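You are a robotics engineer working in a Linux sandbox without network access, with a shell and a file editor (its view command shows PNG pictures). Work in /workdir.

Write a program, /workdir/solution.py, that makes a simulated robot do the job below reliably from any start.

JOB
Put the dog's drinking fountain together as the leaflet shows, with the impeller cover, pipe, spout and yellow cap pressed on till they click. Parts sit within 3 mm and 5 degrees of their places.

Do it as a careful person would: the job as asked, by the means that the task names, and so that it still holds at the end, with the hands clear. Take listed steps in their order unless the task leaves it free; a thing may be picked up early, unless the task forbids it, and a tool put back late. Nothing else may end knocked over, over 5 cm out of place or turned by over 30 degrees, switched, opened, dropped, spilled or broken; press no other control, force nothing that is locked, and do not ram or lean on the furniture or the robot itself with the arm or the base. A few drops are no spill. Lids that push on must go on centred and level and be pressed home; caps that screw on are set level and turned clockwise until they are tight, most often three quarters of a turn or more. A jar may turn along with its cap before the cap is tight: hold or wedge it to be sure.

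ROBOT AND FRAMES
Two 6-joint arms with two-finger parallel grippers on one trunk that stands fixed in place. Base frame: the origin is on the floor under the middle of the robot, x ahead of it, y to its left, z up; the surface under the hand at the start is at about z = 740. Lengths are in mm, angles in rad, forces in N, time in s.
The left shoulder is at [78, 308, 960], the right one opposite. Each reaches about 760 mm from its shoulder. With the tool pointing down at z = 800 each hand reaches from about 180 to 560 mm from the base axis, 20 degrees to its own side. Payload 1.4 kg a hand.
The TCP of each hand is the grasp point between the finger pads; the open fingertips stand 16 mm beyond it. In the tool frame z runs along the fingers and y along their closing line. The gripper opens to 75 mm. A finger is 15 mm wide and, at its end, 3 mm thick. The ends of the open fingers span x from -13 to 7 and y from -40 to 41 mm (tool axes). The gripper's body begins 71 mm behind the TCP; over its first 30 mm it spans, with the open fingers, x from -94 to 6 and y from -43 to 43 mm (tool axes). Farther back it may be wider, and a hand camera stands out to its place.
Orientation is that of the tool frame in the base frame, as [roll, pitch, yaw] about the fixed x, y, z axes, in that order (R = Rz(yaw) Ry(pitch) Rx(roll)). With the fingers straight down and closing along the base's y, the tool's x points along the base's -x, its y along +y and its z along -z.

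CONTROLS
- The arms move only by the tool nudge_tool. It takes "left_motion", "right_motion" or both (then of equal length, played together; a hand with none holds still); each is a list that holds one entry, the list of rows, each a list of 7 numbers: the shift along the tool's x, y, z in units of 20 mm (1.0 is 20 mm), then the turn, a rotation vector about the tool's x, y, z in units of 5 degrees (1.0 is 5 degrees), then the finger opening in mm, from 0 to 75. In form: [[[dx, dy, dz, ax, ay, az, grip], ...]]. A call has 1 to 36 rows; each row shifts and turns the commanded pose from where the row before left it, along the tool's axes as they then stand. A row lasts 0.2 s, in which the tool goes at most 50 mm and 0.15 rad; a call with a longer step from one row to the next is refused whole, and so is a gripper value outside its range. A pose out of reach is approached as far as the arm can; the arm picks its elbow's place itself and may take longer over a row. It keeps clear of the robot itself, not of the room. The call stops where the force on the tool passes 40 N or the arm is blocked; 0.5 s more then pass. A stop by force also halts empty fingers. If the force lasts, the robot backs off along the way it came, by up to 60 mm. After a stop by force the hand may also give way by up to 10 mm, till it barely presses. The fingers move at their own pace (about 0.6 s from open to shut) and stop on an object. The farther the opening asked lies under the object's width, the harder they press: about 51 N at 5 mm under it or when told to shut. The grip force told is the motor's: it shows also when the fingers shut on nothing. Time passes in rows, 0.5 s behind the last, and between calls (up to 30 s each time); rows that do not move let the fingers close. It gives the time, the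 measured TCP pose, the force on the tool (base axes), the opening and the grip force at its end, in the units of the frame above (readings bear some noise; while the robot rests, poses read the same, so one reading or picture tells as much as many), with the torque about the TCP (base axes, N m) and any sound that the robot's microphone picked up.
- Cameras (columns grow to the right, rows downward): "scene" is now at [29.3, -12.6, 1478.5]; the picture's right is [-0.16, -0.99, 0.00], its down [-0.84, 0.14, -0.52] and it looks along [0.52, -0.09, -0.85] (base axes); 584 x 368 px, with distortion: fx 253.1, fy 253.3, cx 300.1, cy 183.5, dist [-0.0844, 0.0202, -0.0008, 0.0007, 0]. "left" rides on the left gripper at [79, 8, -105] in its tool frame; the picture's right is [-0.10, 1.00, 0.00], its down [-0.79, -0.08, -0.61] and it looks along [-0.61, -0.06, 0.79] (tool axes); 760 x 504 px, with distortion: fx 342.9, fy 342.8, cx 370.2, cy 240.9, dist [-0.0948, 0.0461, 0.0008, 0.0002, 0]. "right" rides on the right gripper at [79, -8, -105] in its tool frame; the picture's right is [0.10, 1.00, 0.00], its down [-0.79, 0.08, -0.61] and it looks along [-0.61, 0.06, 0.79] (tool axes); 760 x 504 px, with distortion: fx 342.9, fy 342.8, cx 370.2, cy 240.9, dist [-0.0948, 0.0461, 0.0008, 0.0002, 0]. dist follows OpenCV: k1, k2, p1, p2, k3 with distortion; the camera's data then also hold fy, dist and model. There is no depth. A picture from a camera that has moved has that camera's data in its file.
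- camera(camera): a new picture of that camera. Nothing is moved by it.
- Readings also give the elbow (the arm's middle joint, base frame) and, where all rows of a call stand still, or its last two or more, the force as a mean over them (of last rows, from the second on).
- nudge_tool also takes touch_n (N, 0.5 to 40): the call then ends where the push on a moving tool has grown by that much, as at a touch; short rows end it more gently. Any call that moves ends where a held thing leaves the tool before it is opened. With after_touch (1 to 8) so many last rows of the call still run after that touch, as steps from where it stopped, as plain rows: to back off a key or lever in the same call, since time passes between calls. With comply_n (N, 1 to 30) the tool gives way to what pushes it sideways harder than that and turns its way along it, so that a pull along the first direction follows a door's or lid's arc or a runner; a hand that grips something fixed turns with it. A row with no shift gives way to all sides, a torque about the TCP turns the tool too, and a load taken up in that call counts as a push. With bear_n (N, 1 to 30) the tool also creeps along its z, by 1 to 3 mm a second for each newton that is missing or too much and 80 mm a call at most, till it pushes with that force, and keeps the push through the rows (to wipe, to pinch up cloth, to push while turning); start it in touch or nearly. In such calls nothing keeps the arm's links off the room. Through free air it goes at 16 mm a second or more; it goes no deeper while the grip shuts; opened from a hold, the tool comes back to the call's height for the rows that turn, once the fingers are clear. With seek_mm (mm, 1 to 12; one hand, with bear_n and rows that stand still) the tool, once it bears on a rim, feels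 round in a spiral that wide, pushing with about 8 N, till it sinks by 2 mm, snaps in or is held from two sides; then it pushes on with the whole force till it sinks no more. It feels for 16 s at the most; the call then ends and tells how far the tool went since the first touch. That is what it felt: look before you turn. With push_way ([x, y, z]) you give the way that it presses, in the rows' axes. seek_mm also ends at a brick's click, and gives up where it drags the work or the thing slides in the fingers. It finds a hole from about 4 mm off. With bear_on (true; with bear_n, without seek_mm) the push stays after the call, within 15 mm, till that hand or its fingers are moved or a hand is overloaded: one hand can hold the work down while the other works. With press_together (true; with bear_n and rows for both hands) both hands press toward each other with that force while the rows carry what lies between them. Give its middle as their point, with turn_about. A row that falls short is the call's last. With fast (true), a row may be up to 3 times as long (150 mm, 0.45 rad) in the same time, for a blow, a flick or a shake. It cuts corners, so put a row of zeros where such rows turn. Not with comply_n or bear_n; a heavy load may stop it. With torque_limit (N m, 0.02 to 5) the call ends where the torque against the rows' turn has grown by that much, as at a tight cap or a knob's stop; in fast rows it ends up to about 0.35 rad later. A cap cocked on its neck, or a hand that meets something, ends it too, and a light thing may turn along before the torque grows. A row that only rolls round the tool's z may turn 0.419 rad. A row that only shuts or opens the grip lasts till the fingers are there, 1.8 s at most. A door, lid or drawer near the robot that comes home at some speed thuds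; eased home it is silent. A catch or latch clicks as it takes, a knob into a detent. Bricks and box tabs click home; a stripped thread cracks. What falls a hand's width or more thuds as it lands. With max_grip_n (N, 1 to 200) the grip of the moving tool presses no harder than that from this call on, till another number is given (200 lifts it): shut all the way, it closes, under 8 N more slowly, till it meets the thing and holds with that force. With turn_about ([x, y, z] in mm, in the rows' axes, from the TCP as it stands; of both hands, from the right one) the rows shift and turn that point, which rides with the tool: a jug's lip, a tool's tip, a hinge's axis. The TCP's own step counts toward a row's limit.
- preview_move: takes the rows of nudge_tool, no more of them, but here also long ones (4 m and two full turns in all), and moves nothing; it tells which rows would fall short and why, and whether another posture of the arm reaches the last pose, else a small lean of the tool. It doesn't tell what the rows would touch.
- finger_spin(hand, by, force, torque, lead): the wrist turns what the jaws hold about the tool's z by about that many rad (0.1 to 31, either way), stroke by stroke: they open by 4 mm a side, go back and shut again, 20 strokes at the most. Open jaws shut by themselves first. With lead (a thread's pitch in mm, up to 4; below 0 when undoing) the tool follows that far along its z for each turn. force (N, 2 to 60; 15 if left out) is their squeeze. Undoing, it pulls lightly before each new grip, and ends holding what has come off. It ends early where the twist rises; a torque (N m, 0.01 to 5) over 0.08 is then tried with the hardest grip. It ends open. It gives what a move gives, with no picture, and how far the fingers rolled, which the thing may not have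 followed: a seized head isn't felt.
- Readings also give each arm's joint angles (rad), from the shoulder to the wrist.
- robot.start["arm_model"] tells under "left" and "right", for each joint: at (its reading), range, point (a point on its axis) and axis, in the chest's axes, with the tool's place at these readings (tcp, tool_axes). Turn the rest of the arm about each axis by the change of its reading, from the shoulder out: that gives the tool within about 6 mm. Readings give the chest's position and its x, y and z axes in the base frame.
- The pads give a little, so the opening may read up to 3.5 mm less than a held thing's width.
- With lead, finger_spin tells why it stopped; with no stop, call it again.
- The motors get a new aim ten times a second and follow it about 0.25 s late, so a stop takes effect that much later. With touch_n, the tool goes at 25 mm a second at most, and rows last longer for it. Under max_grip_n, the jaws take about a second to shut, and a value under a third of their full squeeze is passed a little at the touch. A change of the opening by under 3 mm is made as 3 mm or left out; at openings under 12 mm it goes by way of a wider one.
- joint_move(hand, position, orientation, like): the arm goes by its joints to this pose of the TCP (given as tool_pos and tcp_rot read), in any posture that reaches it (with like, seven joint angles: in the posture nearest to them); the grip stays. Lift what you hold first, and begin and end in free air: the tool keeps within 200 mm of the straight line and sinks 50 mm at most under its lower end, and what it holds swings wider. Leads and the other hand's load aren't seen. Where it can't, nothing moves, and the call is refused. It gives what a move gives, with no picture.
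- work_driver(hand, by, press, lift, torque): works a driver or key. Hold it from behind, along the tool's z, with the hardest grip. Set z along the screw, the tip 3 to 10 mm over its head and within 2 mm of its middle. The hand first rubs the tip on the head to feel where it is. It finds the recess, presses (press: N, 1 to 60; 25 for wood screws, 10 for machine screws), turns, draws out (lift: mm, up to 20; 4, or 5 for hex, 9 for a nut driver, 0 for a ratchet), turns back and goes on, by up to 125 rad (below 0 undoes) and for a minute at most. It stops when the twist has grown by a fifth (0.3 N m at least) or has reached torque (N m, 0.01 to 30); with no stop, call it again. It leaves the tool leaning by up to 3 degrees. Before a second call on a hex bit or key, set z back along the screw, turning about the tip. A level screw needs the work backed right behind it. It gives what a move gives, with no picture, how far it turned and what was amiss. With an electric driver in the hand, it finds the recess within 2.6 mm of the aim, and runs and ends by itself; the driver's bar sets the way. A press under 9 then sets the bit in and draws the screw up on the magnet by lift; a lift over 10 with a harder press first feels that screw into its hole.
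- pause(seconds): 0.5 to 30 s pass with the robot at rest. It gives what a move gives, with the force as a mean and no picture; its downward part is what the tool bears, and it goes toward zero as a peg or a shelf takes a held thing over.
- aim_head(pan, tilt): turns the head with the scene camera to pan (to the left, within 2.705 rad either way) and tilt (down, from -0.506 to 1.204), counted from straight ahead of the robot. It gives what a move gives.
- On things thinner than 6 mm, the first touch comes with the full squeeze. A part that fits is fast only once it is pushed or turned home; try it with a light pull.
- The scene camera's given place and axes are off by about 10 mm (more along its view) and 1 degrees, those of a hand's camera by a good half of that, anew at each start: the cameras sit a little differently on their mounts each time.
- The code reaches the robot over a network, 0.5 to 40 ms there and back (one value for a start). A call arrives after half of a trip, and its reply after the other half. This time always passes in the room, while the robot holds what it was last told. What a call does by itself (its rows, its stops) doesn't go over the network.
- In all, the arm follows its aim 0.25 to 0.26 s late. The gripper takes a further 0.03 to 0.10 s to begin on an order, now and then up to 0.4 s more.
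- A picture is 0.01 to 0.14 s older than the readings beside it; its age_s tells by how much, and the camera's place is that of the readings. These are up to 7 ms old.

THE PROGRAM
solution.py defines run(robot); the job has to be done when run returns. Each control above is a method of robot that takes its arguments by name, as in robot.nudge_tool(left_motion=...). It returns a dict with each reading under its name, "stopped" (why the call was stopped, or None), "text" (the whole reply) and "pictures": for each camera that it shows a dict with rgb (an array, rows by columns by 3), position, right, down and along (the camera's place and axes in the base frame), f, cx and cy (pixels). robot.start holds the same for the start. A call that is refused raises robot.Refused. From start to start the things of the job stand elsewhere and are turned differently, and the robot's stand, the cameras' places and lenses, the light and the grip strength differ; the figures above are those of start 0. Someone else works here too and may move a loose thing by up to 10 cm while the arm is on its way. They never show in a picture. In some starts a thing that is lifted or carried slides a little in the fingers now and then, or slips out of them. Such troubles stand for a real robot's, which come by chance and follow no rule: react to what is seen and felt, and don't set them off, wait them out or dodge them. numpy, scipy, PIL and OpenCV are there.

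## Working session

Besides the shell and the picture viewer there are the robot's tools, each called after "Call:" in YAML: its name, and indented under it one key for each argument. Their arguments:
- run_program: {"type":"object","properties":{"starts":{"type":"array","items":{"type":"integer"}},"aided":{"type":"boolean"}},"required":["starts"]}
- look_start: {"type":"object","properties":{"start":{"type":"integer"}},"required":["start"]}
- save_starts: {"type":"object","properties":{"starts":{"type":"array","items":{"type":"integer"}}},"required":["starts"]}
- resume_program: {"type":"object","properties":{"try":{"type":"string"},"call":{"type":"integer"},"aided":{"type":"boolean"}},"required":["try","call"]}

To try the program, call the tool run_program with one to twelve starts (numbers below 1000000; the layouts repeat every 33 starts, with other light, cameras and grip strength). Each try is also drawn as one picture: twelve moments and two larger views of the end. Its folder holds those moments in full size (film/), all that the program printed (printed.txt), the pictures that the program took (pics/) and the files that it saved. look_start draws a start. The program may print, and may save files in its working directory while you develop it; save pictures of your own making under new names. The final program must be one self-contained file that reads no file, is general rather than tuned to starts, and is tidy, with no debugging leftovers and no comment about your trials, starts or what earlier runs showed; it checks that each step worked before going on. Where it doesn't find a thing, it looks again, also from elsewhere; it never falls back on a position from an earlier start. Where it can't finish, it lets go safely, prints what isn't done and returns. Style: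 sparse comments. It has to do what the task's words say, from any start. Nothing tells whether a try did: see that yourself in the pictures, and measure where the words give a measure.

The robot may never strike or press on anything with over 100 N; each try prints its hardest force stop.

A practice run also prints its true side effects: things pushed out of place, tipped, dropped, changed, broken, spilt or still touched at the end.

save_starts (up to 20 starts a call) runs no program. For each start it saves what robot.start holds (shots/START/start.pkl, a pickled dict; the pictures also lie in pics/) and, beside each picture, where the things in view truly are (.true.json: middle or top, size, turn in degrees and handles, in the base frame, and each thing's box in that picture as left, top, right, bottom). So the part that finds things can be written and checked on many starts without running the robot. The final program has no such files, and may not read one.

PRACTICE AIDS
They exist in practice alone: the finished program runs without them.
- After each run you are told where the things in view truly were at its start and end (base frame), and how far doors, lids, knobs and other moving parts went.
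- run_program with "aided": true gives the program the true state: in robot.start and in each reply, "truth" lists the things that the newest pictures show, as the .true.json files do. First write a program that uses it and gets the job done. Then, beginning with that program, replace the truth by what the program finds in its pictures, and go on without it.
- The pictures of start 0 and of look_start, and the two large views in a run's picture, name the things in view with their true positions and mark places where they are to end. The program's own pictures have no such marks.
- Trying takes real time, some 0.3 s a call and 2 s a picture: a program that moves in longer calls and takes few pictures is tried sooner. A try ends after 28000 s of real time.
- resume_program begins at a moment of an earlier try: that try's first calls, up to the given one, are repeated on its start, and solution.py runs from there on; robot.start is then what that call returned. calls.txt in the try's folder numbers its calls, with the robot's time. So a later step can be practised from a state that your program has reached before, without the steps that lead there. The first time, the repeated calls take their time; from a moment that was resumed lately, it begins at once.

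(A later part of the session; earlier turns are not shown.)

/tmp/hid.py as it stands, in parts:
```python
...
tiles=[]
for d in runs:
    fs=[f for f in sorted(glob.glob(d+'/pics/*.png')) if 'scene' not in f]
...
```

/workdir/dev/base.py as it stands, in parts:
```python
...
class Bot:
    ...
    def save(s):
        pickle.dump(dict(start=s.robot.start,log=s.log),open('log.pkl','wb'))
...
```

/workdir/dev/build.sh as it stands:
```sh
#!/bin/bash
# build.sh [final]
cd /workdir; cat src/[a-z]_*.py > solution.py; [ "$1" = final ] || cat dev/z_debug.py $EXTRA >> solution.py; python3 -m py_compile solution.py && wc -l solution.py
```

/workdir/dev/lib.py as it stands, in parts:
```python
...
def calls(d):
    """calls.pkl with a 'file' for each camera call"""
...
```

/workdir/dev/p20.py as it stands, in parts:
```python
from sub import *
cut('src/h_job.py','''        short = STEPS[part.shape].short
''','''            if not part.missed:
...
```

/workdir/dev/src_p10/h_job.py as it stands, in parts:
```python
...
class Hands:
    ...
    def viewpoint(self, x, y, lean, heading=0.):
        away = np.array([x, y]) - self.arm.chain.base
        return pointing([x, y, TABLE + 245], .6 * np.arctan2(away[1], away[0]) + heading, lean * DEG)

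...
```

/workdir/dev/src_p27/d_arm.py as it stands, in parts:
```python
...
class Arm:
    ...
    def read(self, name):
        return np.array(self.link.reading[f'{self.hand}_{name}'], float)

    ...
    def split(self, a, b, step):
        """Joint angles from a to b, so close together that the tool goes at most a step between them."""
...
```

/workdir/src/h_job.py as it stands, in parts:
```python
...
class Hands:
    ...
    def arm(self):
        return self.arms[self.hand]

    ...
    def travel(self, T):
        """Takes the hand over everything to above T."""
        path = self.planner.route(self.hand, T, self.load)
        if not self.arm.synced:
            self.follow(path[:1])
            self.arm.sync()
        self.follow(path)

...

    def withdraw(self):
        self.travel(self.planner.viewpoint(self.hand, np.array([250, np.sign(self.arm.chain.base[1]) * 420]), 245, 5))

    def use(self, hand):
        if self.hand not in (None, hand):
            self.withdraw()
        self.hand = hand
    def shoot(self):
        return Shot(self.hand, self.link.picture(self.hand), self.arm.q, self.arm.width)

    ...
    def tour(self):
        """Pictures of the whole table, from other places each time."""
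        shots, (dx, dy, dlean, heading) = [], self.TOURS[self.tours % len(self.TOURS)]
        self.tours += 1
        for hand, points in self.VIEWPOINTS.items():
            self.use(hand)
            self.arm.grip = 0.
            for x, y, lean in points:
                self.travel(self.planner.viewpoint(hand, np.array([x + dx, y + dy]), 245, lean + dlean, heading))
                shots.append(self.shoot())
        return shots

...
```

```bash
cd /workdir && cat src/f_scene.py
```

```text
class Shot:
    """A hand camera's picture with the readings beside it."""

    def __init__(self, hand, picture, q, width):
        self.hand, self.picture, self.q, self.width = hand, picture, q, width


class Scene:
    """What is known of the table, and the ways to learn it from pictures."""
    CELL = 4.
    CORNER = np.array([200., -760.])
    GRID = CORNER + CELL * np.indices((140, 350)).transpose(1, 2, 0)

    def __init__(self, arms, pictures):
        self.tracker = Tracker()
        self.tools, self.cameras, self.white = {}, {}, {}
        for hand, arm in arms.items():
            view = View(pictures[hand])
            view.T = inv(arm.pose) @ view.T
            fit = Fit(view, Fingers(arm.width), np.eye(4), doubt(np.eye(4), 5, 5, .01, .01, view.T[:3, 3]))
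            tool = self.tools[hand] = Tool(self.tracker, arm.chain, arm.q)
            T = tool.T @ inv(fit.T) @ view.T
            self.cameras[hand] = Body(self.tracker)
            self.cameras[hand].put(T, doubt(T, .3, .6, .005, .003, tool.T[:3, 3]), tool)
        self.basin, self.boards = Body(self.tracker, BASIN), []
        self.parts = [Body(self.tracker, shape) for shape in
                      (MOTOR, IMPELLER, COVER, RING, PIPE, PLATE, FILTER, FILTER, DISH, SPOUT, CAP)]
        self.firm = self.brink = self.leaflet = None

    def bodies(self):
        return [body for body in (self.basin, *self.boards, *self.parts) if body.local is not None]

    def floor(self, xy):
        z = np.full(np.shape(xy)[:-1], TABLE)
        for board in self.boards:
            z[(abs((xy - board.T[:2, 3]) @ board.T[:2, :2]) < BOARD.half).all(-1)] = TABLE + BOARD.height
        if self.basin.local is not None:
            decks = [8.] + [DECKS[part.shape] for part in self.parts if part.seated and part.shape in DECKS]
            z[norm(xy - self.basin.T[:2, 3]) < BASIN.radius] = TABLE + max(decks)
        return z

    def in_basin(self, part):
        return norm(part.centre[:2] - self.basin.T[:2, 3]) < BASIN.radius

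    def view(self, shot):
        view, tool = View(shot.picture, self.white[shot.hand]), self.tools[shot.hand]
        tool.moved(shot.q)
        view.T, view.hand, view.width = self.cameras[shot.hand].T, shot.hand, shot.width
        view.cover(app(tool.T, hand_blocks(shot.width)[:-2]), 3)
        return view

    def fit(self, view, body, T, prior):
        in_front, shapes = None, [body.shape]
        if body.parent is self.tools[view.hand]:
            back = inv(body.parent.T)
            if body.shape.soft:
                shapes = [Squashed(body.shape, inv(back @ T), min((view.width + pad) / (2 * body.shape.radius), 1))
                          for pad in (0, 1.2, 2.4)]

            def in_front(X):
                X = app(back, X)
                return (X[:, 0] > 7) | (abs(X[:, 1]) < view.width / 2 - 1.5)
        others = [other for other in self.bodies() if other is not body and other.shape is not BOARD]
        by_colour = .25 if body.parent and body.shape in (MOTOR, IMPELLER, COVER, PIPE) else .6
        fits = [Fit(view, shape, T, prior, others, in_front, by_colour) for shape in shapes]
        return max(fits, key=lambda fit: fit.score)

    def looseness(self, body):
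        """How a body moves when it moves unnoticed."""
        if body.shape in (BASIN, BOARD):
            return doubt(body.T, 4, .05, .001, .02 * (body.shape is BOARD) + .001)
        spin = .05 if body.shape is PLATE else .001
        if body.home:
            return doubt(body.T, .3, .3, .003, spin)
        if body.seated:
            return doubt(body.T, 1, 3, .03, spin)
        if body.parent:
            return doubt(body.T, 1.5, 4, .08, spin, body.parent.T[:3, 3])
        return doubt(body.T, 4, 1.5, .06, spin)

    def observe(self, view, bodies=None):
        """Fits the bodies that the view should show, and counts it against those that it doesn't."""
        camera = self.cameras[view.hand]
        for body in self.bodies() if bodies is None else bodies:
            view.T = camera.T
            if not view.faces(body.centre, body.shape.reach):
                continue
            T, loose = body.apparent(camera)[0], self.looseness(body)
            prior = body.covariance(camera) + doubt(T, .4, .4, .3 / body.shape.reach)
            fit = self.fit(view, body, T, prior + .02 * loose)
            if fit.count < 16 or fit.share < .2:
                continue
            if fit.score < .8 * max(body.seen, .5):
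                fit = max(fit, self.fit(view, body, T, prior + loose), key=lambda f: f.score - .05 * (f is not fit))
            if fit.score > body.shape.likely or fit.support > .5 and fit.range < 200:
                body.absorb(fit, camera, loose)
            elif fit.share > .5 or body is self.basin and fit.count > 80:
                body.missed += 1
        view.T = camera.T

    def recapture(self, part, view, *falls):
        """Looks for a held or seated part that may have slid or tipped; a ring may hang on what it should go over."""
        middle, camera = shift(*part.shape.middle), self.cameras[view.hand]
        may_hang = part.seated and part.shape is RING
        leans = [(0, 0), (.22, 0), (.45, 0)] + [(.42, 5), (.63, 11)] * may_hang
        turns = [(a, b, aside) for b, aside in leans for a in np.arange(8 if b else 1) * np.pi / 4]
        best = part.shape.sure - .18 * may_hang if part.missed else part.seen + .04, None
        for z in (0, -9, 9, *falls):
            for a, b, aside in turns:
                tipped = middle @ turn(2, a) @ shift(aside, 0, 0) @ turn(1, b) @ turn(2, -a) @ inv(middle)
                T = shift(0, 0, z) @ part.apparent(camera)[0] @ tipped
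                fit = self.fit(view, part, T, doubt(T, 2.5, 3.5, .07, pivot=app(T, part.shape.middle)))
                if fit.score - .1 * b > best[0] and fit.share > .3:
                    best = fit.score - .1 * b, fit.T
        if best[1] is not None:
            part.put(best[1], doubt(best[1], 2, 3, .05), part.parent)
            self.observe(view, [part])

    def respin(self, view):
        """Finds the empty filter plate's two seats anew, in case it has turned unnoticed; tells if it had."""
        plate = next(part for part in self.parts if part.shape is PLATE)
        if any(part.parent is plate for part in self.parts):
            return False
        T = plate.apparent(self.cameras[view.hand])[0]
        kept = self.fit(view, plate, T, doubt(T, 1, 1, .01, .01))
        fits = [self.fit(view, plate, T @ turn(2, a), doubt(T, 1, 1, .01, .15)) for a in np.arange(9) * np.pi / 9]
        fit = max(kept, *fits, key=lambda fit: fit.count * (fit.support - .35) + 30 * (fit is kept))
        if fit is kept or fit.support < .4:
            return False
        plate.local = plate.local @ turn(2, np.arctan2(*(inv(T) @ fit.T)[1::-1, 0]))
        plate.loosen(doubt(T, 0, 0, 0, .05))
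        self.observe(view, [plate])
        return True

    def paint(self, shots, colours, z):
        """Maps over the table of how much these colours show at height z."""
        X = np.dstack([self.GRID, np.full(self.GRID.shape[:2], z)])
        total, count = 0, .3
        for shot in shots:
            view = self.view(shot)
            if 'sky' not in colours:
                view.cover(app(self.basin.T, BASIN.drum())[None], 1)
            i, shown = view.index(view.project(X))[0], view.shows(X)
            weight = shown * (400 / norm(X - view.T[:3, 3])) ** 2
            total = total + weight * np.array([view.maps[CHANNEL[colour]].ravel()[i] / 255 for colour in colours])
            count = count + weight
        return total / count

    def balance(self, shots):
        """Takes each camera's white from the bright part of the table."""
        X = np.dstack([self.GRID, np.full(self.GRID.shape[:2], TABLE)])[30:110:2, 60:-60:2].reshape(-1, 3)
        for hand in HANDS:
            views = [View(shot.picture) for shot in shots if shot.hand == hand]
            rgb = np.vstack([view.image.reshape(-1, 3)[view.index(view.project(X[view.shows(X)]))[0]]
                             for view in views])
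            low, high = np.percentile(rgb.min(1), [65, 92])
            self.white[hand] = np.median(rgb[(rgb.min(1) >= low) & (rgb.min(1) <= high)], 0)

    def find_basin(self, shots):
        sky = ndimage.gaussian_filter(self.paint(shots, ['sky'], TABLE + 50)[0], 45 / self.CELL)
        T = BASIN.resting(self.GRID[np.unravel_index(sky.argmax(), sky.shape)], TABLE)
        self.basin.put(T, doubt(T, 25, .05, .001))
        self.basin.seen = 0.
        for shot in sorted(shots, key=lambda shot: -Outline(self.view(shot), BASIN, T).count):
            self.observe(self.view(shot), [self.basin])
        return self.basin.seen > BASIN.likely

    def follow_basin(self, view):
        """Searches round about for a basin that is not where it was."""
        T = self.basin.T
        fits = [self.fit(view, self.basin, shift(x, y, 0) @ T, doubt(T, 20, .5, .003))
                for x in range(-90, 91, 45) for y in range(-90, 91, 45)]
        fit = max(fits, key=lambda fit: fit.score * (fit.count > 60))
        if fit.score > BASIN.sure and fit.count > 60:
            self.basin.put(BASIN.resting(fit.T[:2, 3], TABLE, T[:3, :3]), doubt(T, 4, .05, .001))
            self.observe(view)

    def find_boards(self, shots):
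        wood, bare = self.paint(shots, ['wood', 'table'], TABLE + BOARD.height / 2)
        around, yaws, scores = self.CELL * (np.indices((101, 101)).T - 50)[..., ::-1], np.arange(-90, 90, 3) * DEG, []
        for yaw in yaws:
            out = (abs(around @ turn(2, yaw)[:2, :2]) - BOARD.half).max(-1)
            kernel = np.clip(-out / 4, -1, 1) * np.where(abs(out) < 20, 1, .2 * (out < 0))
            scores.append(cv2.filter2D(wood, -1, kernel / kernel.clip(0).sum(), borderType=cv2.BORDER_CONSTANT))
        scores = np.array(scores)
        while scores.max() > .3:
            k, i, j = np.unravel_index(scores.argmax(), scores.shape)
            scores[:, norm(self.GRID - self.GRID[i, j]) < 240] = 0
            T = shift(*self.GRID[i, j], TABLE) @ turn(2, yaws[k])
            self.boards.append(Body(self.tracker, BOARD))
            self.boards[-1].put(T, doubt(T, 4, .05, .001, .03))
        covered = (self.floor(self.GRID) > TABLE) | (norm(self.GRID - self.basin.T[:2, 3]) < 125)
        labels = ndimage.label(ndimage.binary_erosion((bare > .6) | ndimage.binary_dilation(covered, iterations=4),
                                                      iterations=9))[0]
        inner, x = np.isin(labels, labels[covered & (labels > 0)]), self.GRID[..., 0]
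        self.firm = inner & (x < self.basin.T[0, 3] + 60)
        self.brink = x < np.median(x[inner.argmax(0)[covered.any(0)], 0]) - 20
        for shot in shots:
            self.observe(self.view(shot))

    def find_leaflet(self, shots):
        start = shift(*self.basin.T[:3, 3])
        behind = start @ shift(170, 0, 0)
        views = sorted(map(self.view, shots), key=lambda view: -Outline(view, LEAFLET, behind).count)[:3]
        best = .3
        for x in range(110, 270, 40):
            for y in range(-120, 121, 60):
                T, scores = start @ shift(x, y, 0), []
                for view, spread in zip(views, (22, 5, 5)):
                    fit = Fit(view, LEAFLET, T, doubt(T, spread, 1, .01, .04), [self.basin])
                    T = fit.T
                    scores.append(fit.score)
                    if fit.score < .7 * best:
                        break
                if sum(scores) / 3 > best:
                    best, self.leaflet = sum(scores) / 3, aligned(shift(0, 0, TABLE - T[2, 3]) @ T)

    def sweep(self, view, shape, R, wanted):
        """How well the view shows the shape, turned by R, resting on each half cell that is wanted."""
        scores = np.zeros([2 * n for n in wanted.shape], np.float32)
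        offsets = self.CELL / 2 * np.indices((20, 20)).reshape(2, -1).T
        colours = list({channel for channel in shape.lathes[0].paint if channel})
        for i, j in np.argwhere(wanted.reshape(-1, 10, wanted.shape[1] // 10, 10).any((1, 3))) * 10:
            xy = self.GRID[i, j] + offsets
            places, middle = np.c_[xy, self.floor(xy)], np.r_[xy.mean(0), TABLE + 5]
            pixels = view.index(view.project(places + shape.middle))[0][view.shows(places + shape.middle)]
            if norm(middle - view.T[:3, 3]) > 680 or not len(pixels) or \
                    min(view.maps[channel].ravel()[pixels].max() for channel in colours) < 90:
                continue
            line = Outline(view, shape, shape.resting(middle[:2], middle[2], R), in_front=lambda X: True)
            if line.share > .5:
                keep = np.random.default_rng(0).permutation(len(line.X))[:90]
                edges, paint = line.match(view.project(np.float32(line.X[keep] + (places - middle)[:, None])), keep)
                scores[2 * i:2 * i + 20, 2 * j:2 * j + 20] = (edges * (.15 + paint)).reshape(20, 20)
        return ndimage.maximum_filter(scores, 5)

    def attitudes(self, shape, odd):
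        """Turns in which the shape may rest on a level surface: upright, or else the odd ones."""
        if not odd:
            return [np.eye(3)]
        lying = [(turn(2, yaw) @ turn(1, shape.lying))[:3, :3] for yaw in np.arange(12) * np.pi / 6]
        return lying * (shape not in (PLATE, DISH)) + [DOWN] * (shape not in (PIPE, RING))

    def guesses(self, shape, xy, odd):
        """Poses with covariances that a part near xy may have, also where it rides on a board's edge."""
        found, spin = [], .2 if shape is PLATE else .001
        for R in self.attitudes(shape, odd):
            lying = abs(R[2, 2]) < .5
            for yaw in np.arange(6) * np.pi / 6 if shape is PLATE else [0]:
                T = shape.resting(xy, self.floor(xy), R @ turn(2, yaw)[:3, :3])
                along, lean = (3, .17) if lying else (1.5, min(.04, 1 / shape.radius))
                found.append((T, doubt(T, 3, along, lean, spin, app(T, shape.middle))))
                for board in self.boards * (not lying):
                    local = (xy - board.T[:2, 3]) @ board.T[:2, :2]
                    out = abs(local) - BOARD.half
                    if -7 < out.max() < shape.radius - 3:
                        way = unit(board.T[:3, :2] @ (np.sign(local) * np.clip(out - out.max() + 6, 0, 6)))
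                        angle = np.arcsin(min(BOARD.height / (shape.radius + max(out.max(), 2)), .6))
                        T = shape.resting(xy, TABLE, rod(np.cross(UP, way) * angle) @ T[:3, :3])
                        found.append((T, doubt(T, 3, 2, angle / 3, spin, app(T, shape.middle))))
        return found

    def judge(self, part, xy, views, odd):
        """The best of those poses by the views that show the place best: score, pose, covariance."""
        X = np.r_[xy, TABLE + 15] + 15 * np.vstack([np.eye(3), -np.eye(3)])
        hidden = [BASIN.hides(app(inv(self.basin.T), view.T[:3, 3]), app(inv(self.basin.T), X), 1) for view in views]
        quality = [(view.shows(X) & ~h).mean() ** 2 / norm(X[0] - view.T[:3, 3]) for view, h in zip(views, hidden)]
        views = [views[i] for i in np.argsort(quality)[::-1][:3] if quality[i] > .45 * max(quality)]
        usual = [Outline(view, part.shape, part.shape.resting(xy, self.floor(xy))).total for view in views]
        best = 0, None, None
        for T, prior in self.guesses(part.shape, xy, odd):
            scores, spread = [], prior
            for view, total in zip(views, usual):
                fit = self.fit(view, part, T, spread)
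                richness = min(((fit.total + 3) / (total + 3)) ** .7, 1.1)
                scores.append(fit.score * richness * min(fit.share / .5, 1) - .004 * fit.surprise - .04 * odd)
                if np.mean(scores) < .75 * best[0]:
                    break
                if fit.score:
                    T = fit.T
                    spread = np.linalg.inv(np.linalg.inv(spread) + fit.information / 6) + doubt(T, 1.5, 1.5, .01)
            if scores and np.mean(scores) > best[0]:
                best = np.mean(scores), T, prior
        return best

    def settle(self, part, view, least=0.):
        """Decides by a near view how a loose part rests, searching round about if it has moved; tells if it is seen."""
        xy, tracked = part.centre[:2], 0 if part.missed else part.seen
        if tracked and self.in_basin(part):
            return True
        score, T, prior = max((self.judge(part, xy, [view], odd) for odd in (False, True)), key=lambda found: found[0])
        if max(score, tracked) < part.shape.sure:
            if not self.find(part, [view], norm(self.GRID - xy) < 150, max(least, tracked + .03)):
                return tracked > 0
        elif part.missed or score > (tracked + .02 if tilt(part.T) < 40 * DEG else .6 * tracked) \
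                and T[:3, 2] @ part.T[:3, 2] < np.cos(8 * DEG if tilt(part.T) < 40 * DEG else 30 * DEG):
            part.put(T, prior)
        else:
            return True
        self.observe(view, [part])
        return True

    def free(self, part):
        """Cells in which no other thing stands; the basin counts as open once the part has been carried."""
        cells = np.ones(self.GRID.shape[:2], bool)
        if self.leaflet is not None:
            local = (self.GRID - self.leaflet[:2, 3]) @ self.leaflet[:2, :2]
            cells = (local[..., 0] < 0) | (abs(local[..., 1]) > 215 + local[..., 0])
        for other in self.bodies():
            if other is not part and other.shape is not BOARD and other.parent is None:
                distance = norm(self.GRID - other.centre[:2])
                cells &= (distance > other.shape.radius + .4 * part.shape.radius) | \
                    (other is self.basin and part.carried) & (distance < 88 - .4 * part.shape.radius)
        return cells

    def find(self, part, views, wanted, least=0.):
        """Searches these views for a loose part among the wanted cells; the table's edge can mimic one."""
        wanted, least, best = wanted & self.free(part), max(least, part.shape.likely), (0, None, None)
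        fine = (wanted * (1 - .4 * self.brink)).repeat(2, 0).repeat(2, 1)
        for odd in (False, True):
            turns = self.attitudes(part.shape, odd)[::-2]
            scores = np.max([np.sort([self.sweep(view, part.shape, R, wanted) for view in views], 0)[-3:].mean(0)
                             for R in turns], 0)
            scores = ndimage.gaussian_filter(scores, 1) * fine
            top = scores.max()
            for _ in range(4):
                i, j = np.unravel_index(scores.argmax(), scores.shape)
                if scores[i, j] <= .7 * top:
                    break
                xy = self.CORNER + self.CELL / 2 * np.array([i, j])
                for trial in (False, True):
                    score, T, prior = self.judge(part, xy, views, trial)
                    score += .3 * (scores[i, j] - top) - .12 * self.brink[i // 2, j // 2]
                    best = max(best, (score, T, prior), key=lambda found: found[0])
                    if score > part.shape.sure + .1:
                        break
                scores[max(i - 10, 0):i + 11, max(j - 10, 0):j + 11] = 0
            if best[0] > part.shape.sure:
                break
        if best[0] > least:
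            part.put(*best[1:])
            part.seen = best[0]
        return best[0] > least

    def near_boards(self, margin):
        out = [(abs((self.GRID - board.T[:2, 3]) @ board.T[:2, :2]) - BOARD.half).max(-1) for board in self.boards]
        return np.min(out, 0) < margin if len(out) == 2 else np.ones(self.GRID.shape[:2], bool)

    def survey(self, shots, parts, margin):
        views = [self.view(shot) for shot in shots]
        order = (RING, SPOUT, CAP, FILTER, DISH, PLATE, MOTOR, COVER, IMPELLER, PIPE)
        for part in sorted(parts, key=lambda part: order.index(part.shape)):
            self.find(part, views, self.near_boards(margin / 2 if part.shape is PIPE else margin))
        doubtful = [part for part in parts if part.local is None or part.seen < part.shape.sure]
        for shot in shots:
            self.observe(self.view(shot))
        return doubtful
```

```bash
cd /workdir && grep -n -A4 '^RING\|^COVER\|^MOTOR\|^BASIN' src/b_shapes.py | cut -c1-170; grep -n -B1 -A14 '^class Squashed' src/b_shapes.py; grep -n -A12 'def distance' src/b_shapes.py | head -50; grep -n -A12 'def drum' src/b_shapes.py | head -30; cat dev/z_ring.py; cat dev/ring.sh; cat dev/rep.sh; cat dev/replay.py
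```

```text
197:BASIN = Shape('basin', [Lathe([
198-    (0, 0, PLAIN), (86, 0, PLAIN), (87.6, 3, ROUND), (90.1, 6, ROUND, 'sky'), (94, 30, ROUND), (95.8, 79, ROUND),
199-    (95.8, 90, ROUND), (94.5, 92, SHARP), (91.4, 92, SHARP), (89.9, 66, SHARP), (82.9, 66, SHARP), (80, 12, PLAIN),
200-    (76, 8, PLAIN), (25.5, 8, ROUND), (25.5, 17, SHARP), (23.5, 17, ROUND), (21.7, 14.8, SHARP), (21.7, 8, PLAIN),
201-    (0, 8, PLAIN)])])
202:MOTOR = Shape('motor', [Lathe([
203-    (0, 0, PLAIN, 'black'), (19.8, 0, ROUND), (20.5, .5, SHARP), (20.5, 23.7, SHARP), (12.5, 23.7, ROUND),
204-    (12.5, 26, ROUND), (11.5, 28, SHARP), (8.9, 28, SHARP), (7.9, 26.5, PLAIN), (7.9, 10, PLAIN), (0, 10, PLAIN)])],
205-    (20.8, 12, 23), .36)
206-IMPELLER = Shape('impeller', [Lathe([
--
209:COVER = Shape('impeller cover', [Lathe([
210-    (13, 0, SHARP, 'grey'), (16.2, 0, ROUND), (16.9, .5, SHARP), (16.9, 17.4, ROUND), (15.6, 19, SHARP),
211-    (5.3, 19, SHARP), (5.3, 29.8, ROUND), (4.4, 31, ROUND, None), (3.2, 31, SHARP), (3.2, 17, PLAIN),
212-    (13, 17, PLAIN)])], (16.9, 5, 17), .4)
213:RING = Shape('foam ring', [Lathe([
214-    (17.7, 1, SHARP, 'blue'), (19, 0, PLAIN), (27.1, 0, ROUND), (27.9, .9, SHARP), (27.9, 22.9, SHARP),
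215-    (27, 24, ROUND), (17.7, 24, SHARP, None)])], (27.9, 6, 23), .52, soft=True)
216-PIPE = Shape('pipe', [Lathe([
217-    (6, 0, SHARP, 'white'), (8.3, 0, ROUND), (8.9, .3, SHARP), (8.9, 75, ROUND), (7.7, 77, ROUND, None),
141-
142:class Squashed:
143-    """A soft shape in a grip, shrunk by a factor along the closing line; that is the y axis of the given frame."""
144-
145-    def __init__(self, shape, grip, factor):
146-        self.shape, self.middle = shape, shape.middle
147-        self.A = grip @ np.diag([1, factor, 1, 1]) @ inv(grip)
148-
149-    def features(self, eye, step):
150-        F = self.shape.features(app(np.linalg.inv(self.A), eye), step)
151-        return np.c_[app(self.A, F[:, :3]), F[:, 3:6] @ self.A[:3, :3].T, F[:, 6]]
152-
153-
154-class Board:
155-    """A drying board."""
156-    name, half, height, radius, reach = 'board', np.array([125., 135.]), 9., 184., 184.
97:    def distance(self, X):
98-        """From points to the solid; below zero inside it."""
99-        X = X - self.at
100-        p = np.c_[np.hypot(X[:, 0], X[:, 1]), X[:, 2]][:, None] - self.a
101-        f = np.clip((p * self.d).sum(2) / self.length ** 2, 0, 1)
102-        gap = norm(p - f[..., None] * self.d)[:, self.a[:, 0] * 2 + self.d[:, 0] > 0].min(1)
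103-        crosses = ((p[..., 1] < 0) != (p[..., 1] < self.d[:, 1])) & ((p * self.normal).sum(2) * self.d[:, 1] < 0)
104-        return np.where(crosses.sum(1) % 2, -gap, gap)
105-
106-
107-class Shape:
108-    """A part: its solids, the half width and band of heights where it is gripped, and the score that proves it seen."""
109-
--
125:    def distance(self, X):
126-        return np.min([lathe.distance(X) for lathe in self.lathes], 0)
127-
128-    def drum(self):
129-        """Points round its foot and its top."""
130-        a = np.arange(16) * np.pi / 8
131-        return np.vstack([np.c_[self.radius * np.cos(a), self.radius * np.sin(a), 0 * a + z] for z in (0, self.height)])
132-
133-    def lowest(self, R):
134-        r, z = self.lathes[0].a.T
135-        return (z * R[2, 2] - r * np.hypot(R[2, 0], R[2, 1])).min()
136-
137-    def resting(self, xy, floor, R=np.eye(3)):
--
170:    def distance(self, X):
171-        d = abs(X - self.middle) - [*self.half, self.height / 2]
172-        return norm(np.maximum(d, 0)) + np.minimum(d.max(1), 0)
173-
174-
175-class Leaflet:
176-    """The sheet that leans back behind the parts: its outline, its dark band and its round picture."""
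177-    rise, across = np.array([np.sin(.45), 0, np.cos(.45)]), np.array([0., 1., 0.])
178-    middle = 146 * rise
179-
180-    def features(self, eye, step):
181-        rows = [(u, v, 1, 0, -1) for v in (3, 294) for u in range(-200, 201, 12)]
182-        rows += [(u, v, 0, 1, -1) for u in (-210, 210) for v in range(8, 290, 10)]
--
190:    def distance(self, X):
191-        return np.max([X @ np.cross(self.rise, self.across), abs(X[:, 1]) - 210, X[:, 2] - 265], 0)
192-
193-
194-BOARD, LEAFLET = Board(), Leaflet()
195-SEAT_OFFSET = 52.
196-SEAT = [(21.5, 3.8, PLAIN), (24.4, 3.8, ROUND), (24.4, 9.6, SHARP), (22.7, 9.6, ROUND), (21.5, 7.8, SHARP)]
197-BASIN = Shape('basin', [Lathe([
128:    def drum(self):
129-        """Points round its foot and its top."""
130-        a = np.arange(16) * np.pi / 8
131-        return np.vstack([np.c_[self.radius * np.cos(a), self.radius * np.sin(a), 0 * a + z] for z in (0, self.height)])
132-
133-    def lowest(self, R):
134-        r, z = self.lathes[0].a.T
135-        return (z * R[2, 2] - r * np.hypot(R[2, 0], R[2, 1])).min()
136-
137-    def resting(self, xy, floor, R=np.eye(3)):
138-        """Pose with the middle over xy and the lowest point on the floor."""
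139-        return frame(R, [*(xy - (R @ self.middle)[:2]), floor - self.lowest(R)])
140-
def _ringrun(s):
    s.survey()
    for p in s.scene.parts[:3]: s.assemble(p)
    ring = s.scene.parts[3]
    for k in range(8):
        try:
            s.assemble(ring)
        except Trouble as t:
            print('ring failed', k, t); break
        if k == 7: break
        _say('== pipe fake')
        ring.home = False; ring.put(ring.T, s.scene.looseness(ring)); ring.tried.clear()
        try:
            s.pick(ring); s.park()
        except Trouble as t:
            with suppress(Trouble): s.recover(ring, str(t))
        ring.tried.clear()
    s.finish()
Job.run = _ringrun
for d in runs/$1_*; do echo ${d: -3} snaps $(grep -o snap $d/log.txt | wc -l) $(cat $d/printed.txt | head -3) $(awk '/== foam ring/{f=1} /== pipe/{f=0} f' $d/log.txt | grep -E "slid|relax|recapture|push" | sed -E 's/#[0-9]+ t[0-9]+//; s/ring \[[^]]*\]//; s/F\[[^]]*\]//; s/s0\.[0-9]+ true\[[^]]*\]//; s/tilt[0-9.]+//; s/miss.*//; s/push \[[^]]*\]/push/' | head -4 | tr -s ' ' ); done
python3 dev/sm.py $1; for d in runs/$1_*; do echo -n "${d: -3}:$(grep -o snap $d/log.txt | wc -l) $(head -3 $d/printed.txt) "; done; echo
import pickle
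RUN, A, B = '034_start304', 218, 300
def run(robot):
    L = pickle.load(open(f'/workdir/runs/{RUN}/calls.pkl', 'rb'))
    out = open('log.txt', 'w')
    for n in range(A + 1, B + 1):
        name, kw, old = L[n]
        if name == 'camera':
            continue
        r = getattr(robot, name)(**kw)
        th = robot.camera(camera='scene').get('truth') if n < A + 24 or n % 3 == 0 else r.get('truth')
        th = th.get('things', []) if isinstance(th, dict) else th or []
        print(n, [round(a - b, 1) for a, b in zip(r['left_tool_pos'], old['left_tool_pos'])],
              *('%s %s t%s' % (t['name'].split()[-1], [int(c) for c in t['centre']], t['tilt']) for t in th if t['name'].split()[-1] in ('pipe', 'plate')), file=out, flush=True)
```

```bash
cd /workdir && sed -i "s/^for d in runs:/runs=[d for d in runs if 'Stopped' not in open(d+'\/printed.txt').read()]\nfor d in runs:/" /tmp/hid.py && python /tmp/hid.py 063 /tmp/h63.png; python - <<'EOF'
import glob
for s in ('1075','1077'):
    L=[l.split() for l in open('/workdir/runs/063_start%s/calls.txt'%s)]
    t=[float(l[1]) for l in L]
    print(s,[(L[i][0],L[i][3],round(t[i]-t[i-1])) for i in range(1,len(L)) if t[i]-t[i-1]>7], 'syncs',[l[0] for l in L if l[3]=='joint_move'])
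EOF
cat > /tmp/strip.py <<'EOF'
import sys,glob,os
from PIL import Image,ImageDraw
d=glob.glob('runs/%s'%sys.argv[1])[-1];k=int(sys.argv[2]);a,b=(int(sys.argv[4]),int(sys.argv[5])) if len(sys.argv)>4 else (25,9999)
fs=[f for f in sorted(glob.glob(d+'/pics/*.png')) if a<=int(os.path.basename(f).split('_')[0])<=b][::k]
W,H=190,126;n=8;m=(len(fs)+n-1)//n
im=Image.new('RGB',(W*n,H*m))
for i,f in enumerate(fs):
    p=Image.open(f).convert('RGB').resize((W,H)).point(lambda v:255*(v/255)**.8);ImageDraw.Draw(p).text((3,3),os.path.basename(f)[:5],fill=(255,255,0));im.paste(p,(i%n*W,i//n*H))
im.save(sys.argv[3]);print(len(fs))
EOF
python /tmp/strip.py 063_start1075 2 /tmp/s1.png; python /tmp/strip.py 063_start1077 3 /tmp/s2.png
```

```text
1075 [('26', 'nudge_tool', 31), ('241', 'nudge_tool', 8), ('405', 'nudge_tool', 14), ('407', 'nudge_tool', 14), ('409', 'nudge_tool', 15), ('419', 'nudge_tool', 12), ('421', 'nudge_tool', 15), ('431', 'nudge_tool', 14), ('433', 'nudge_tool', 14)] syncs ['2', '15']
1077 [('26', 'nudge_tool', 33)] syncs ['2', '15', '209']
84
65
```

View /tmp/h63.png

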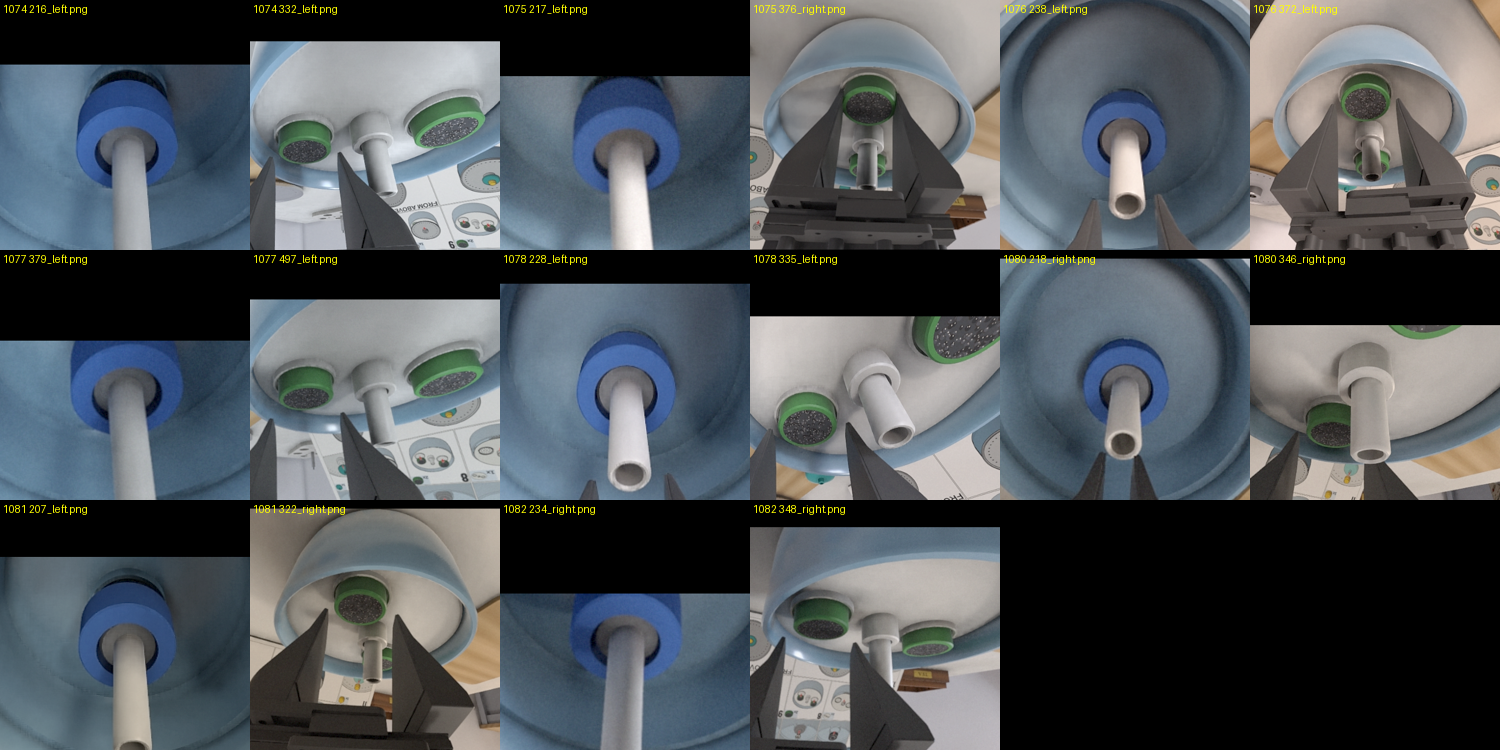

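View /tmp/s1.png

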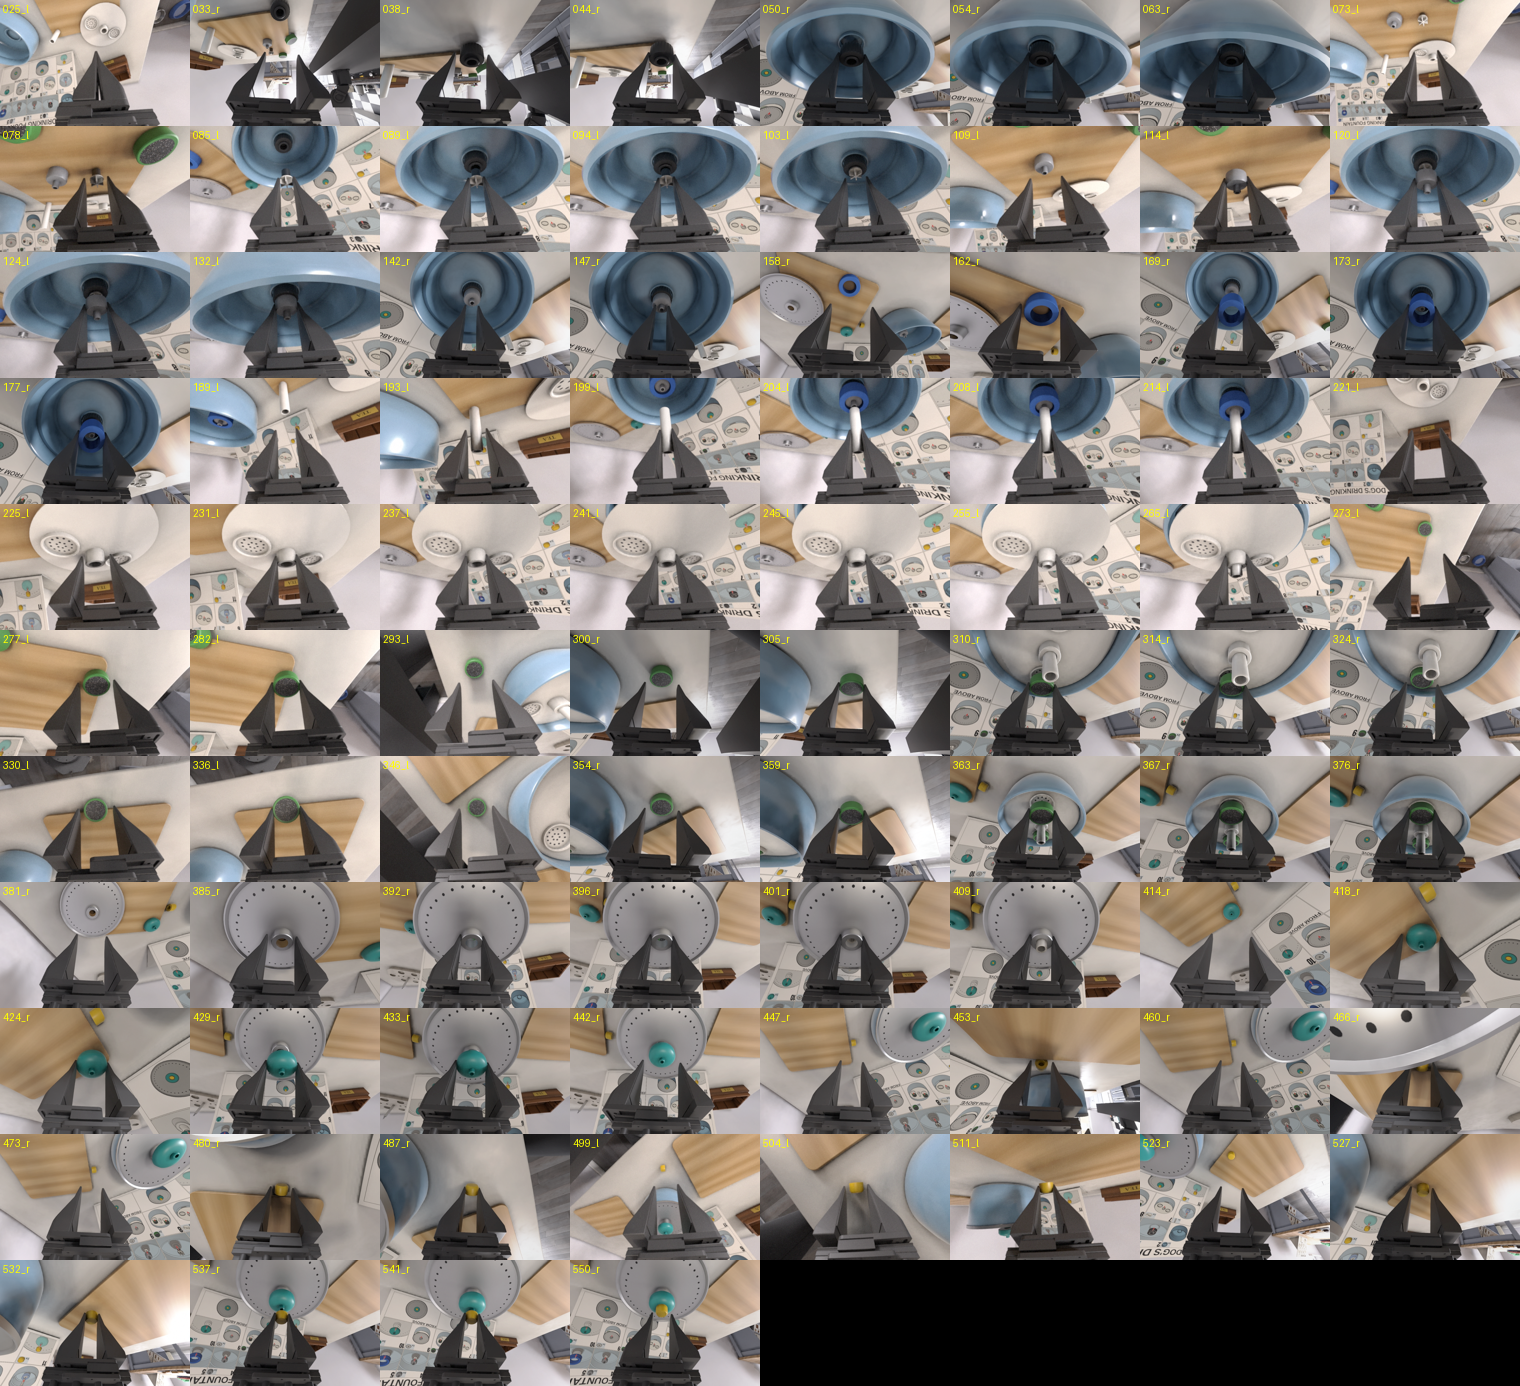

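View /tmp/s2.png

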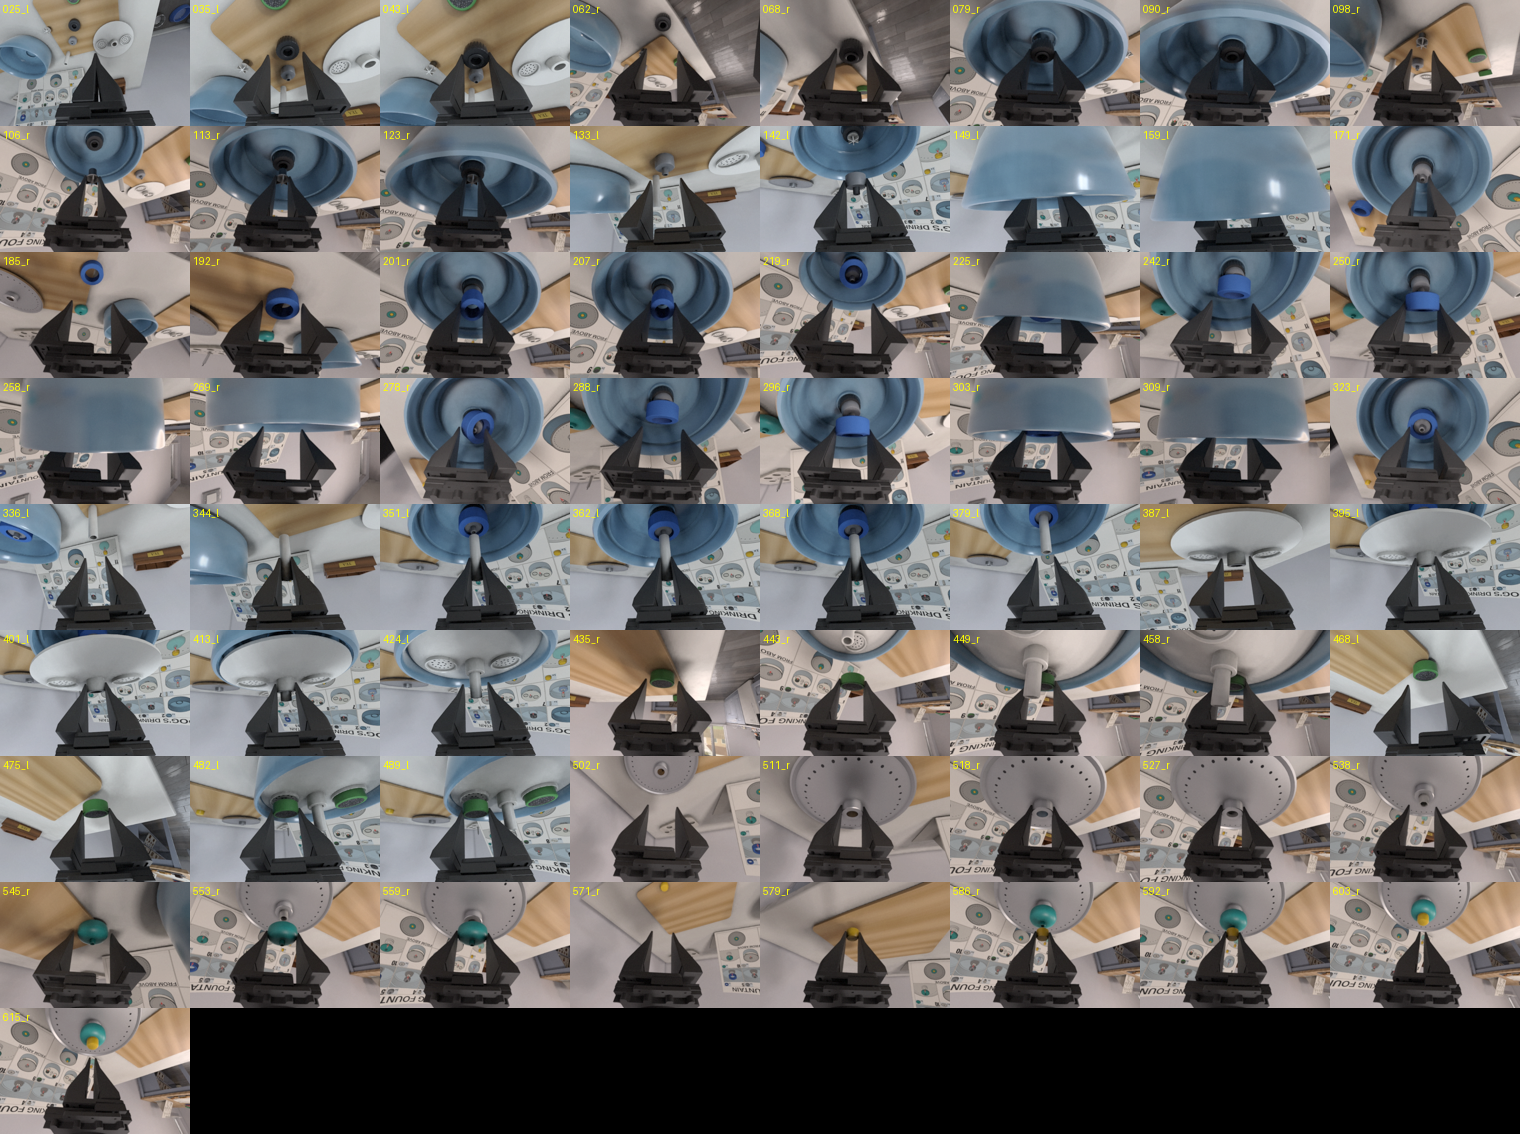

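```bash
cd /workdir && python - <<'EOF'
p='src/h_job.py';s=open(p).read()
a="""    def withdraw(self):
        self.travel(self.planner.viewpoint(self.hand, np.array([250, np.sign(self.arm.chain.base[1]) * 420]), 245, 5))
"""
b="""    def withdraw(self):
        aside = self.planner.viewpoint(self.hand, np.array([250, np.sign(self.arm.chain.base[1]) * 420]), 245, 5)
        with suppress(Trouble):
            return self.travel(aside)
        self.travel(aside)
"""
assert s.count(a)==1;s=s.replace(a,b)
a="""                self.travel(self.planner.viewpoint(hand, np.array([x + dx, y + dy]), 245, lean + dlean, heading))
                shots.append(self.shoot())
"""
b="""                with suppress(Trouble):  # a picture from short of the place serves as well
                    self.travel(self.planner.viewpoint(hand, np.array([x + dx, y + dy]), 245, lean + dlean, heading))
                shots.append(self.shoot())
"""
assert s.count(a)==1;s=s.replace(a,b)
open(p,'w').write(s)
EOF
awk 'length>120' src/*.py; bash dev/build.sh
```

```text
2141 solution.py
```

Call:
run_program:
  starts: [1079,1073]

```text
start 1079: the program ran to its end; ended at 429 s after 409 calls; force stops 0; side effects: none; picture: runs/066_start1079/film.png
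truly, at the start (base frame, mm): fountain basin middle [411.0, -34.0, 786.0], turned 44.0 degrees; pump motor middle [379.0, 161.0, 763.0], turned -84.0 degrees; pump impeller middle [374.0, 212.0, 763.0], turned -128.0 degrees; foam ring middle [318.0, -282.0, 761.0], turned 97.0 degrees; filter plate middle [487.0, 389.0, 761.0], turned 103.0 degrees; carbon filter middle [335.0, 379.0, 758.0], turned -43.0 degrees; carbon filter middle [494.0, 239.0, 758.0], turned -111.0 degrees; drinking dish middle [507.0, -458.0, 760.0], turned -110.0 degrees; impeller cover middle [509.0, 170.0, 764.0], turned -84.0 degrees; riser pipe middle [574.0, 177.0, 788.0], turned -84.0 degrees; dome spout middle [527.0, -231.0, 763.0], turned -90.0 degrees; spout cap middle [451.0, -294.0, 757.0], turned -33.0 degrees; drying board middle [463.0, 276.0, 744.0], turned -84.0 degrees; drying board middle [433.0, -336.0, 744.0], turned -90.0 degrees; leaflet middle [740.0, -65.0, 873.0], turned -89.0 degrees
truly, at the end (base frame, mm): fountain basin middle [411.0, -34.0, 786.0], turned 44.0 degrees; filter plate middle [411.0, -34.0, 818.0], turned 48.0 degrees; carbon filter middle [376.0, -73.0, 819.0], turned 172.0 degrees; drinking dish middle [410.0, -34.0, 839.0], turned -44.0 degrees; riser pipe middle [411.0, -34.0, 830.0], turned -116.0 degrees; dome spout middle [411.0, -34.0, 870.0], turned -64.0 degrees; spout cap middle [411.0, -34.0, 884.0], turned -17.0 degrees; drying board middle [433.0, -336.0, 744.0], turned -90.0 degrees; drying board middle [463.0, 276.0, 744.0], turned -84.0 degrees

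start 1073: the program ran to its end; ended at 376 s after 381 calls; force stops 0; side effects: none; picture: runs/066_start1073/film.png
truly, at the start (base frame, mm): fountain basin middle [383.0, -41.0, 786.0], turned 176.0 degrees; pump motor middle [271.0, 144.0, 763.0], turned 146.0 degrees; pump impeller middle [351.0, 246.0, 763.0], turned -65.0 degrees; foam ring middle [339.0, -207.0, 761.0], turned 153.0 degrees; filter plate middle [426.0, 381.0, 761.0], turned -81.0 degrees; carbon filter middle [273.0, 347.0, 758.0], turned 15.0 degrees; carbon filter middle [351.0, 142.0, 758.0], turned -125.0 degrees; drinking dish middle [322.0, -402.0, 762.0], turned -31.0 degrees; impeller cover middle [434.0, 237.0, 764.0], turned 44.0 degrees; riser pipe middle [495.0, 146.0, 788.0], turned -82.0 degrees; dome spout middle [481.0, -205.0, 763.0], turned -165.0 degrees; spout cap middle [491.0, -280.0, 757.0], turned -124.0 degrees; drying board middle [380.0, 240.0, 744.0], turned -82.0 degrees; drying board middle [376.0, -321.0, 744.0], turned -87.0 degrees; leaflet middle [671.0, 24.0, 873.0], turned -90.0 degrees
truly, at the end (base frame, mm): fountain basin middle [383.0, -41.0, 786.0], turned 176.0 degrees; filter plate middle [383.0, -40.0, 818.0], turned -132.0 degrees; carbon filter middle [349.0, -79.0, 819.0], turned -111.0 degrees; carbon filter middle [416.0, -2.0, 819.0], turned -106.0 degrees; drinking dish middle [382.0, -41.0, 839.0], turned 34.0 degrees; riser pipe middle [382.0, -41.0, 830.0], turned -117.0 degrees; dome spout middle [382.0, -41.0, 870.0], turned -169.0 degrees; spout cap middle [382.0, -41.0, 884.0], turned -89.0 degrees; drying board middle [376.0, -321.0, 744.0], turned -87.0 degrees; drying board middle [380.0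, 240.0, 744.0], turned -82.0 degrees
```

```bash
cd /workdir && for s in 1079 1073; do echo $s snaps $(grep -o snap runs/066_start$s/log.txt | wc -l); grep -E 'STOPS|TROUBLE|left the tool' runs/066_start$s/log.txt | cut -c1-120; done; bash dev/build.sh final && cp solution.py dev/final_p28.py && rm -rf dev/src_p28 && cp -r src dev/src_p28 && diff dev/final_p27.py solution.py; grep -nE 'open\(|pickle|truth|DEV' solution.py
```

```text
1079 snaps 4
 STOPS #8 t9 [ 0.3  1.2 -1.9 10.7  0.  -0.3] [-153.6  142. ]
 TROUBLE the arm was held up #9 t10
 TROUBLE it has moved #345 t362
1073 snaps 4
 TROUBLE it has moved #63 t90
2044 solution.py
1588c1588,1591
<         self.travel(self.planner.viewpoint(self.hand, np.array([250, np.sign(self.arm.chain.base[1]) * 420]), 245, 5))
---
>         aside = self.planner.viewpoint(self.hand, np.array([250, np.sign(self.arm.chain.base[1]) * 420]), 245, 5)
>         with suppress(Trouble):
>             return self.travel(aside)
>         self.travel(aside)
1613c1616,1617
<                 self.travel(self.planner.viewpoint(hand, np.array([x + dx, y + dy]), 245, lean + dlean, heading))
---
>                 with suppress(Trouble):  # a picture from short of the place serves as well
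>                     self.travel(self.planner.viewpoint(hand, np.array([x + dx, y + dy]), 245, lean + dlean, heading))
```

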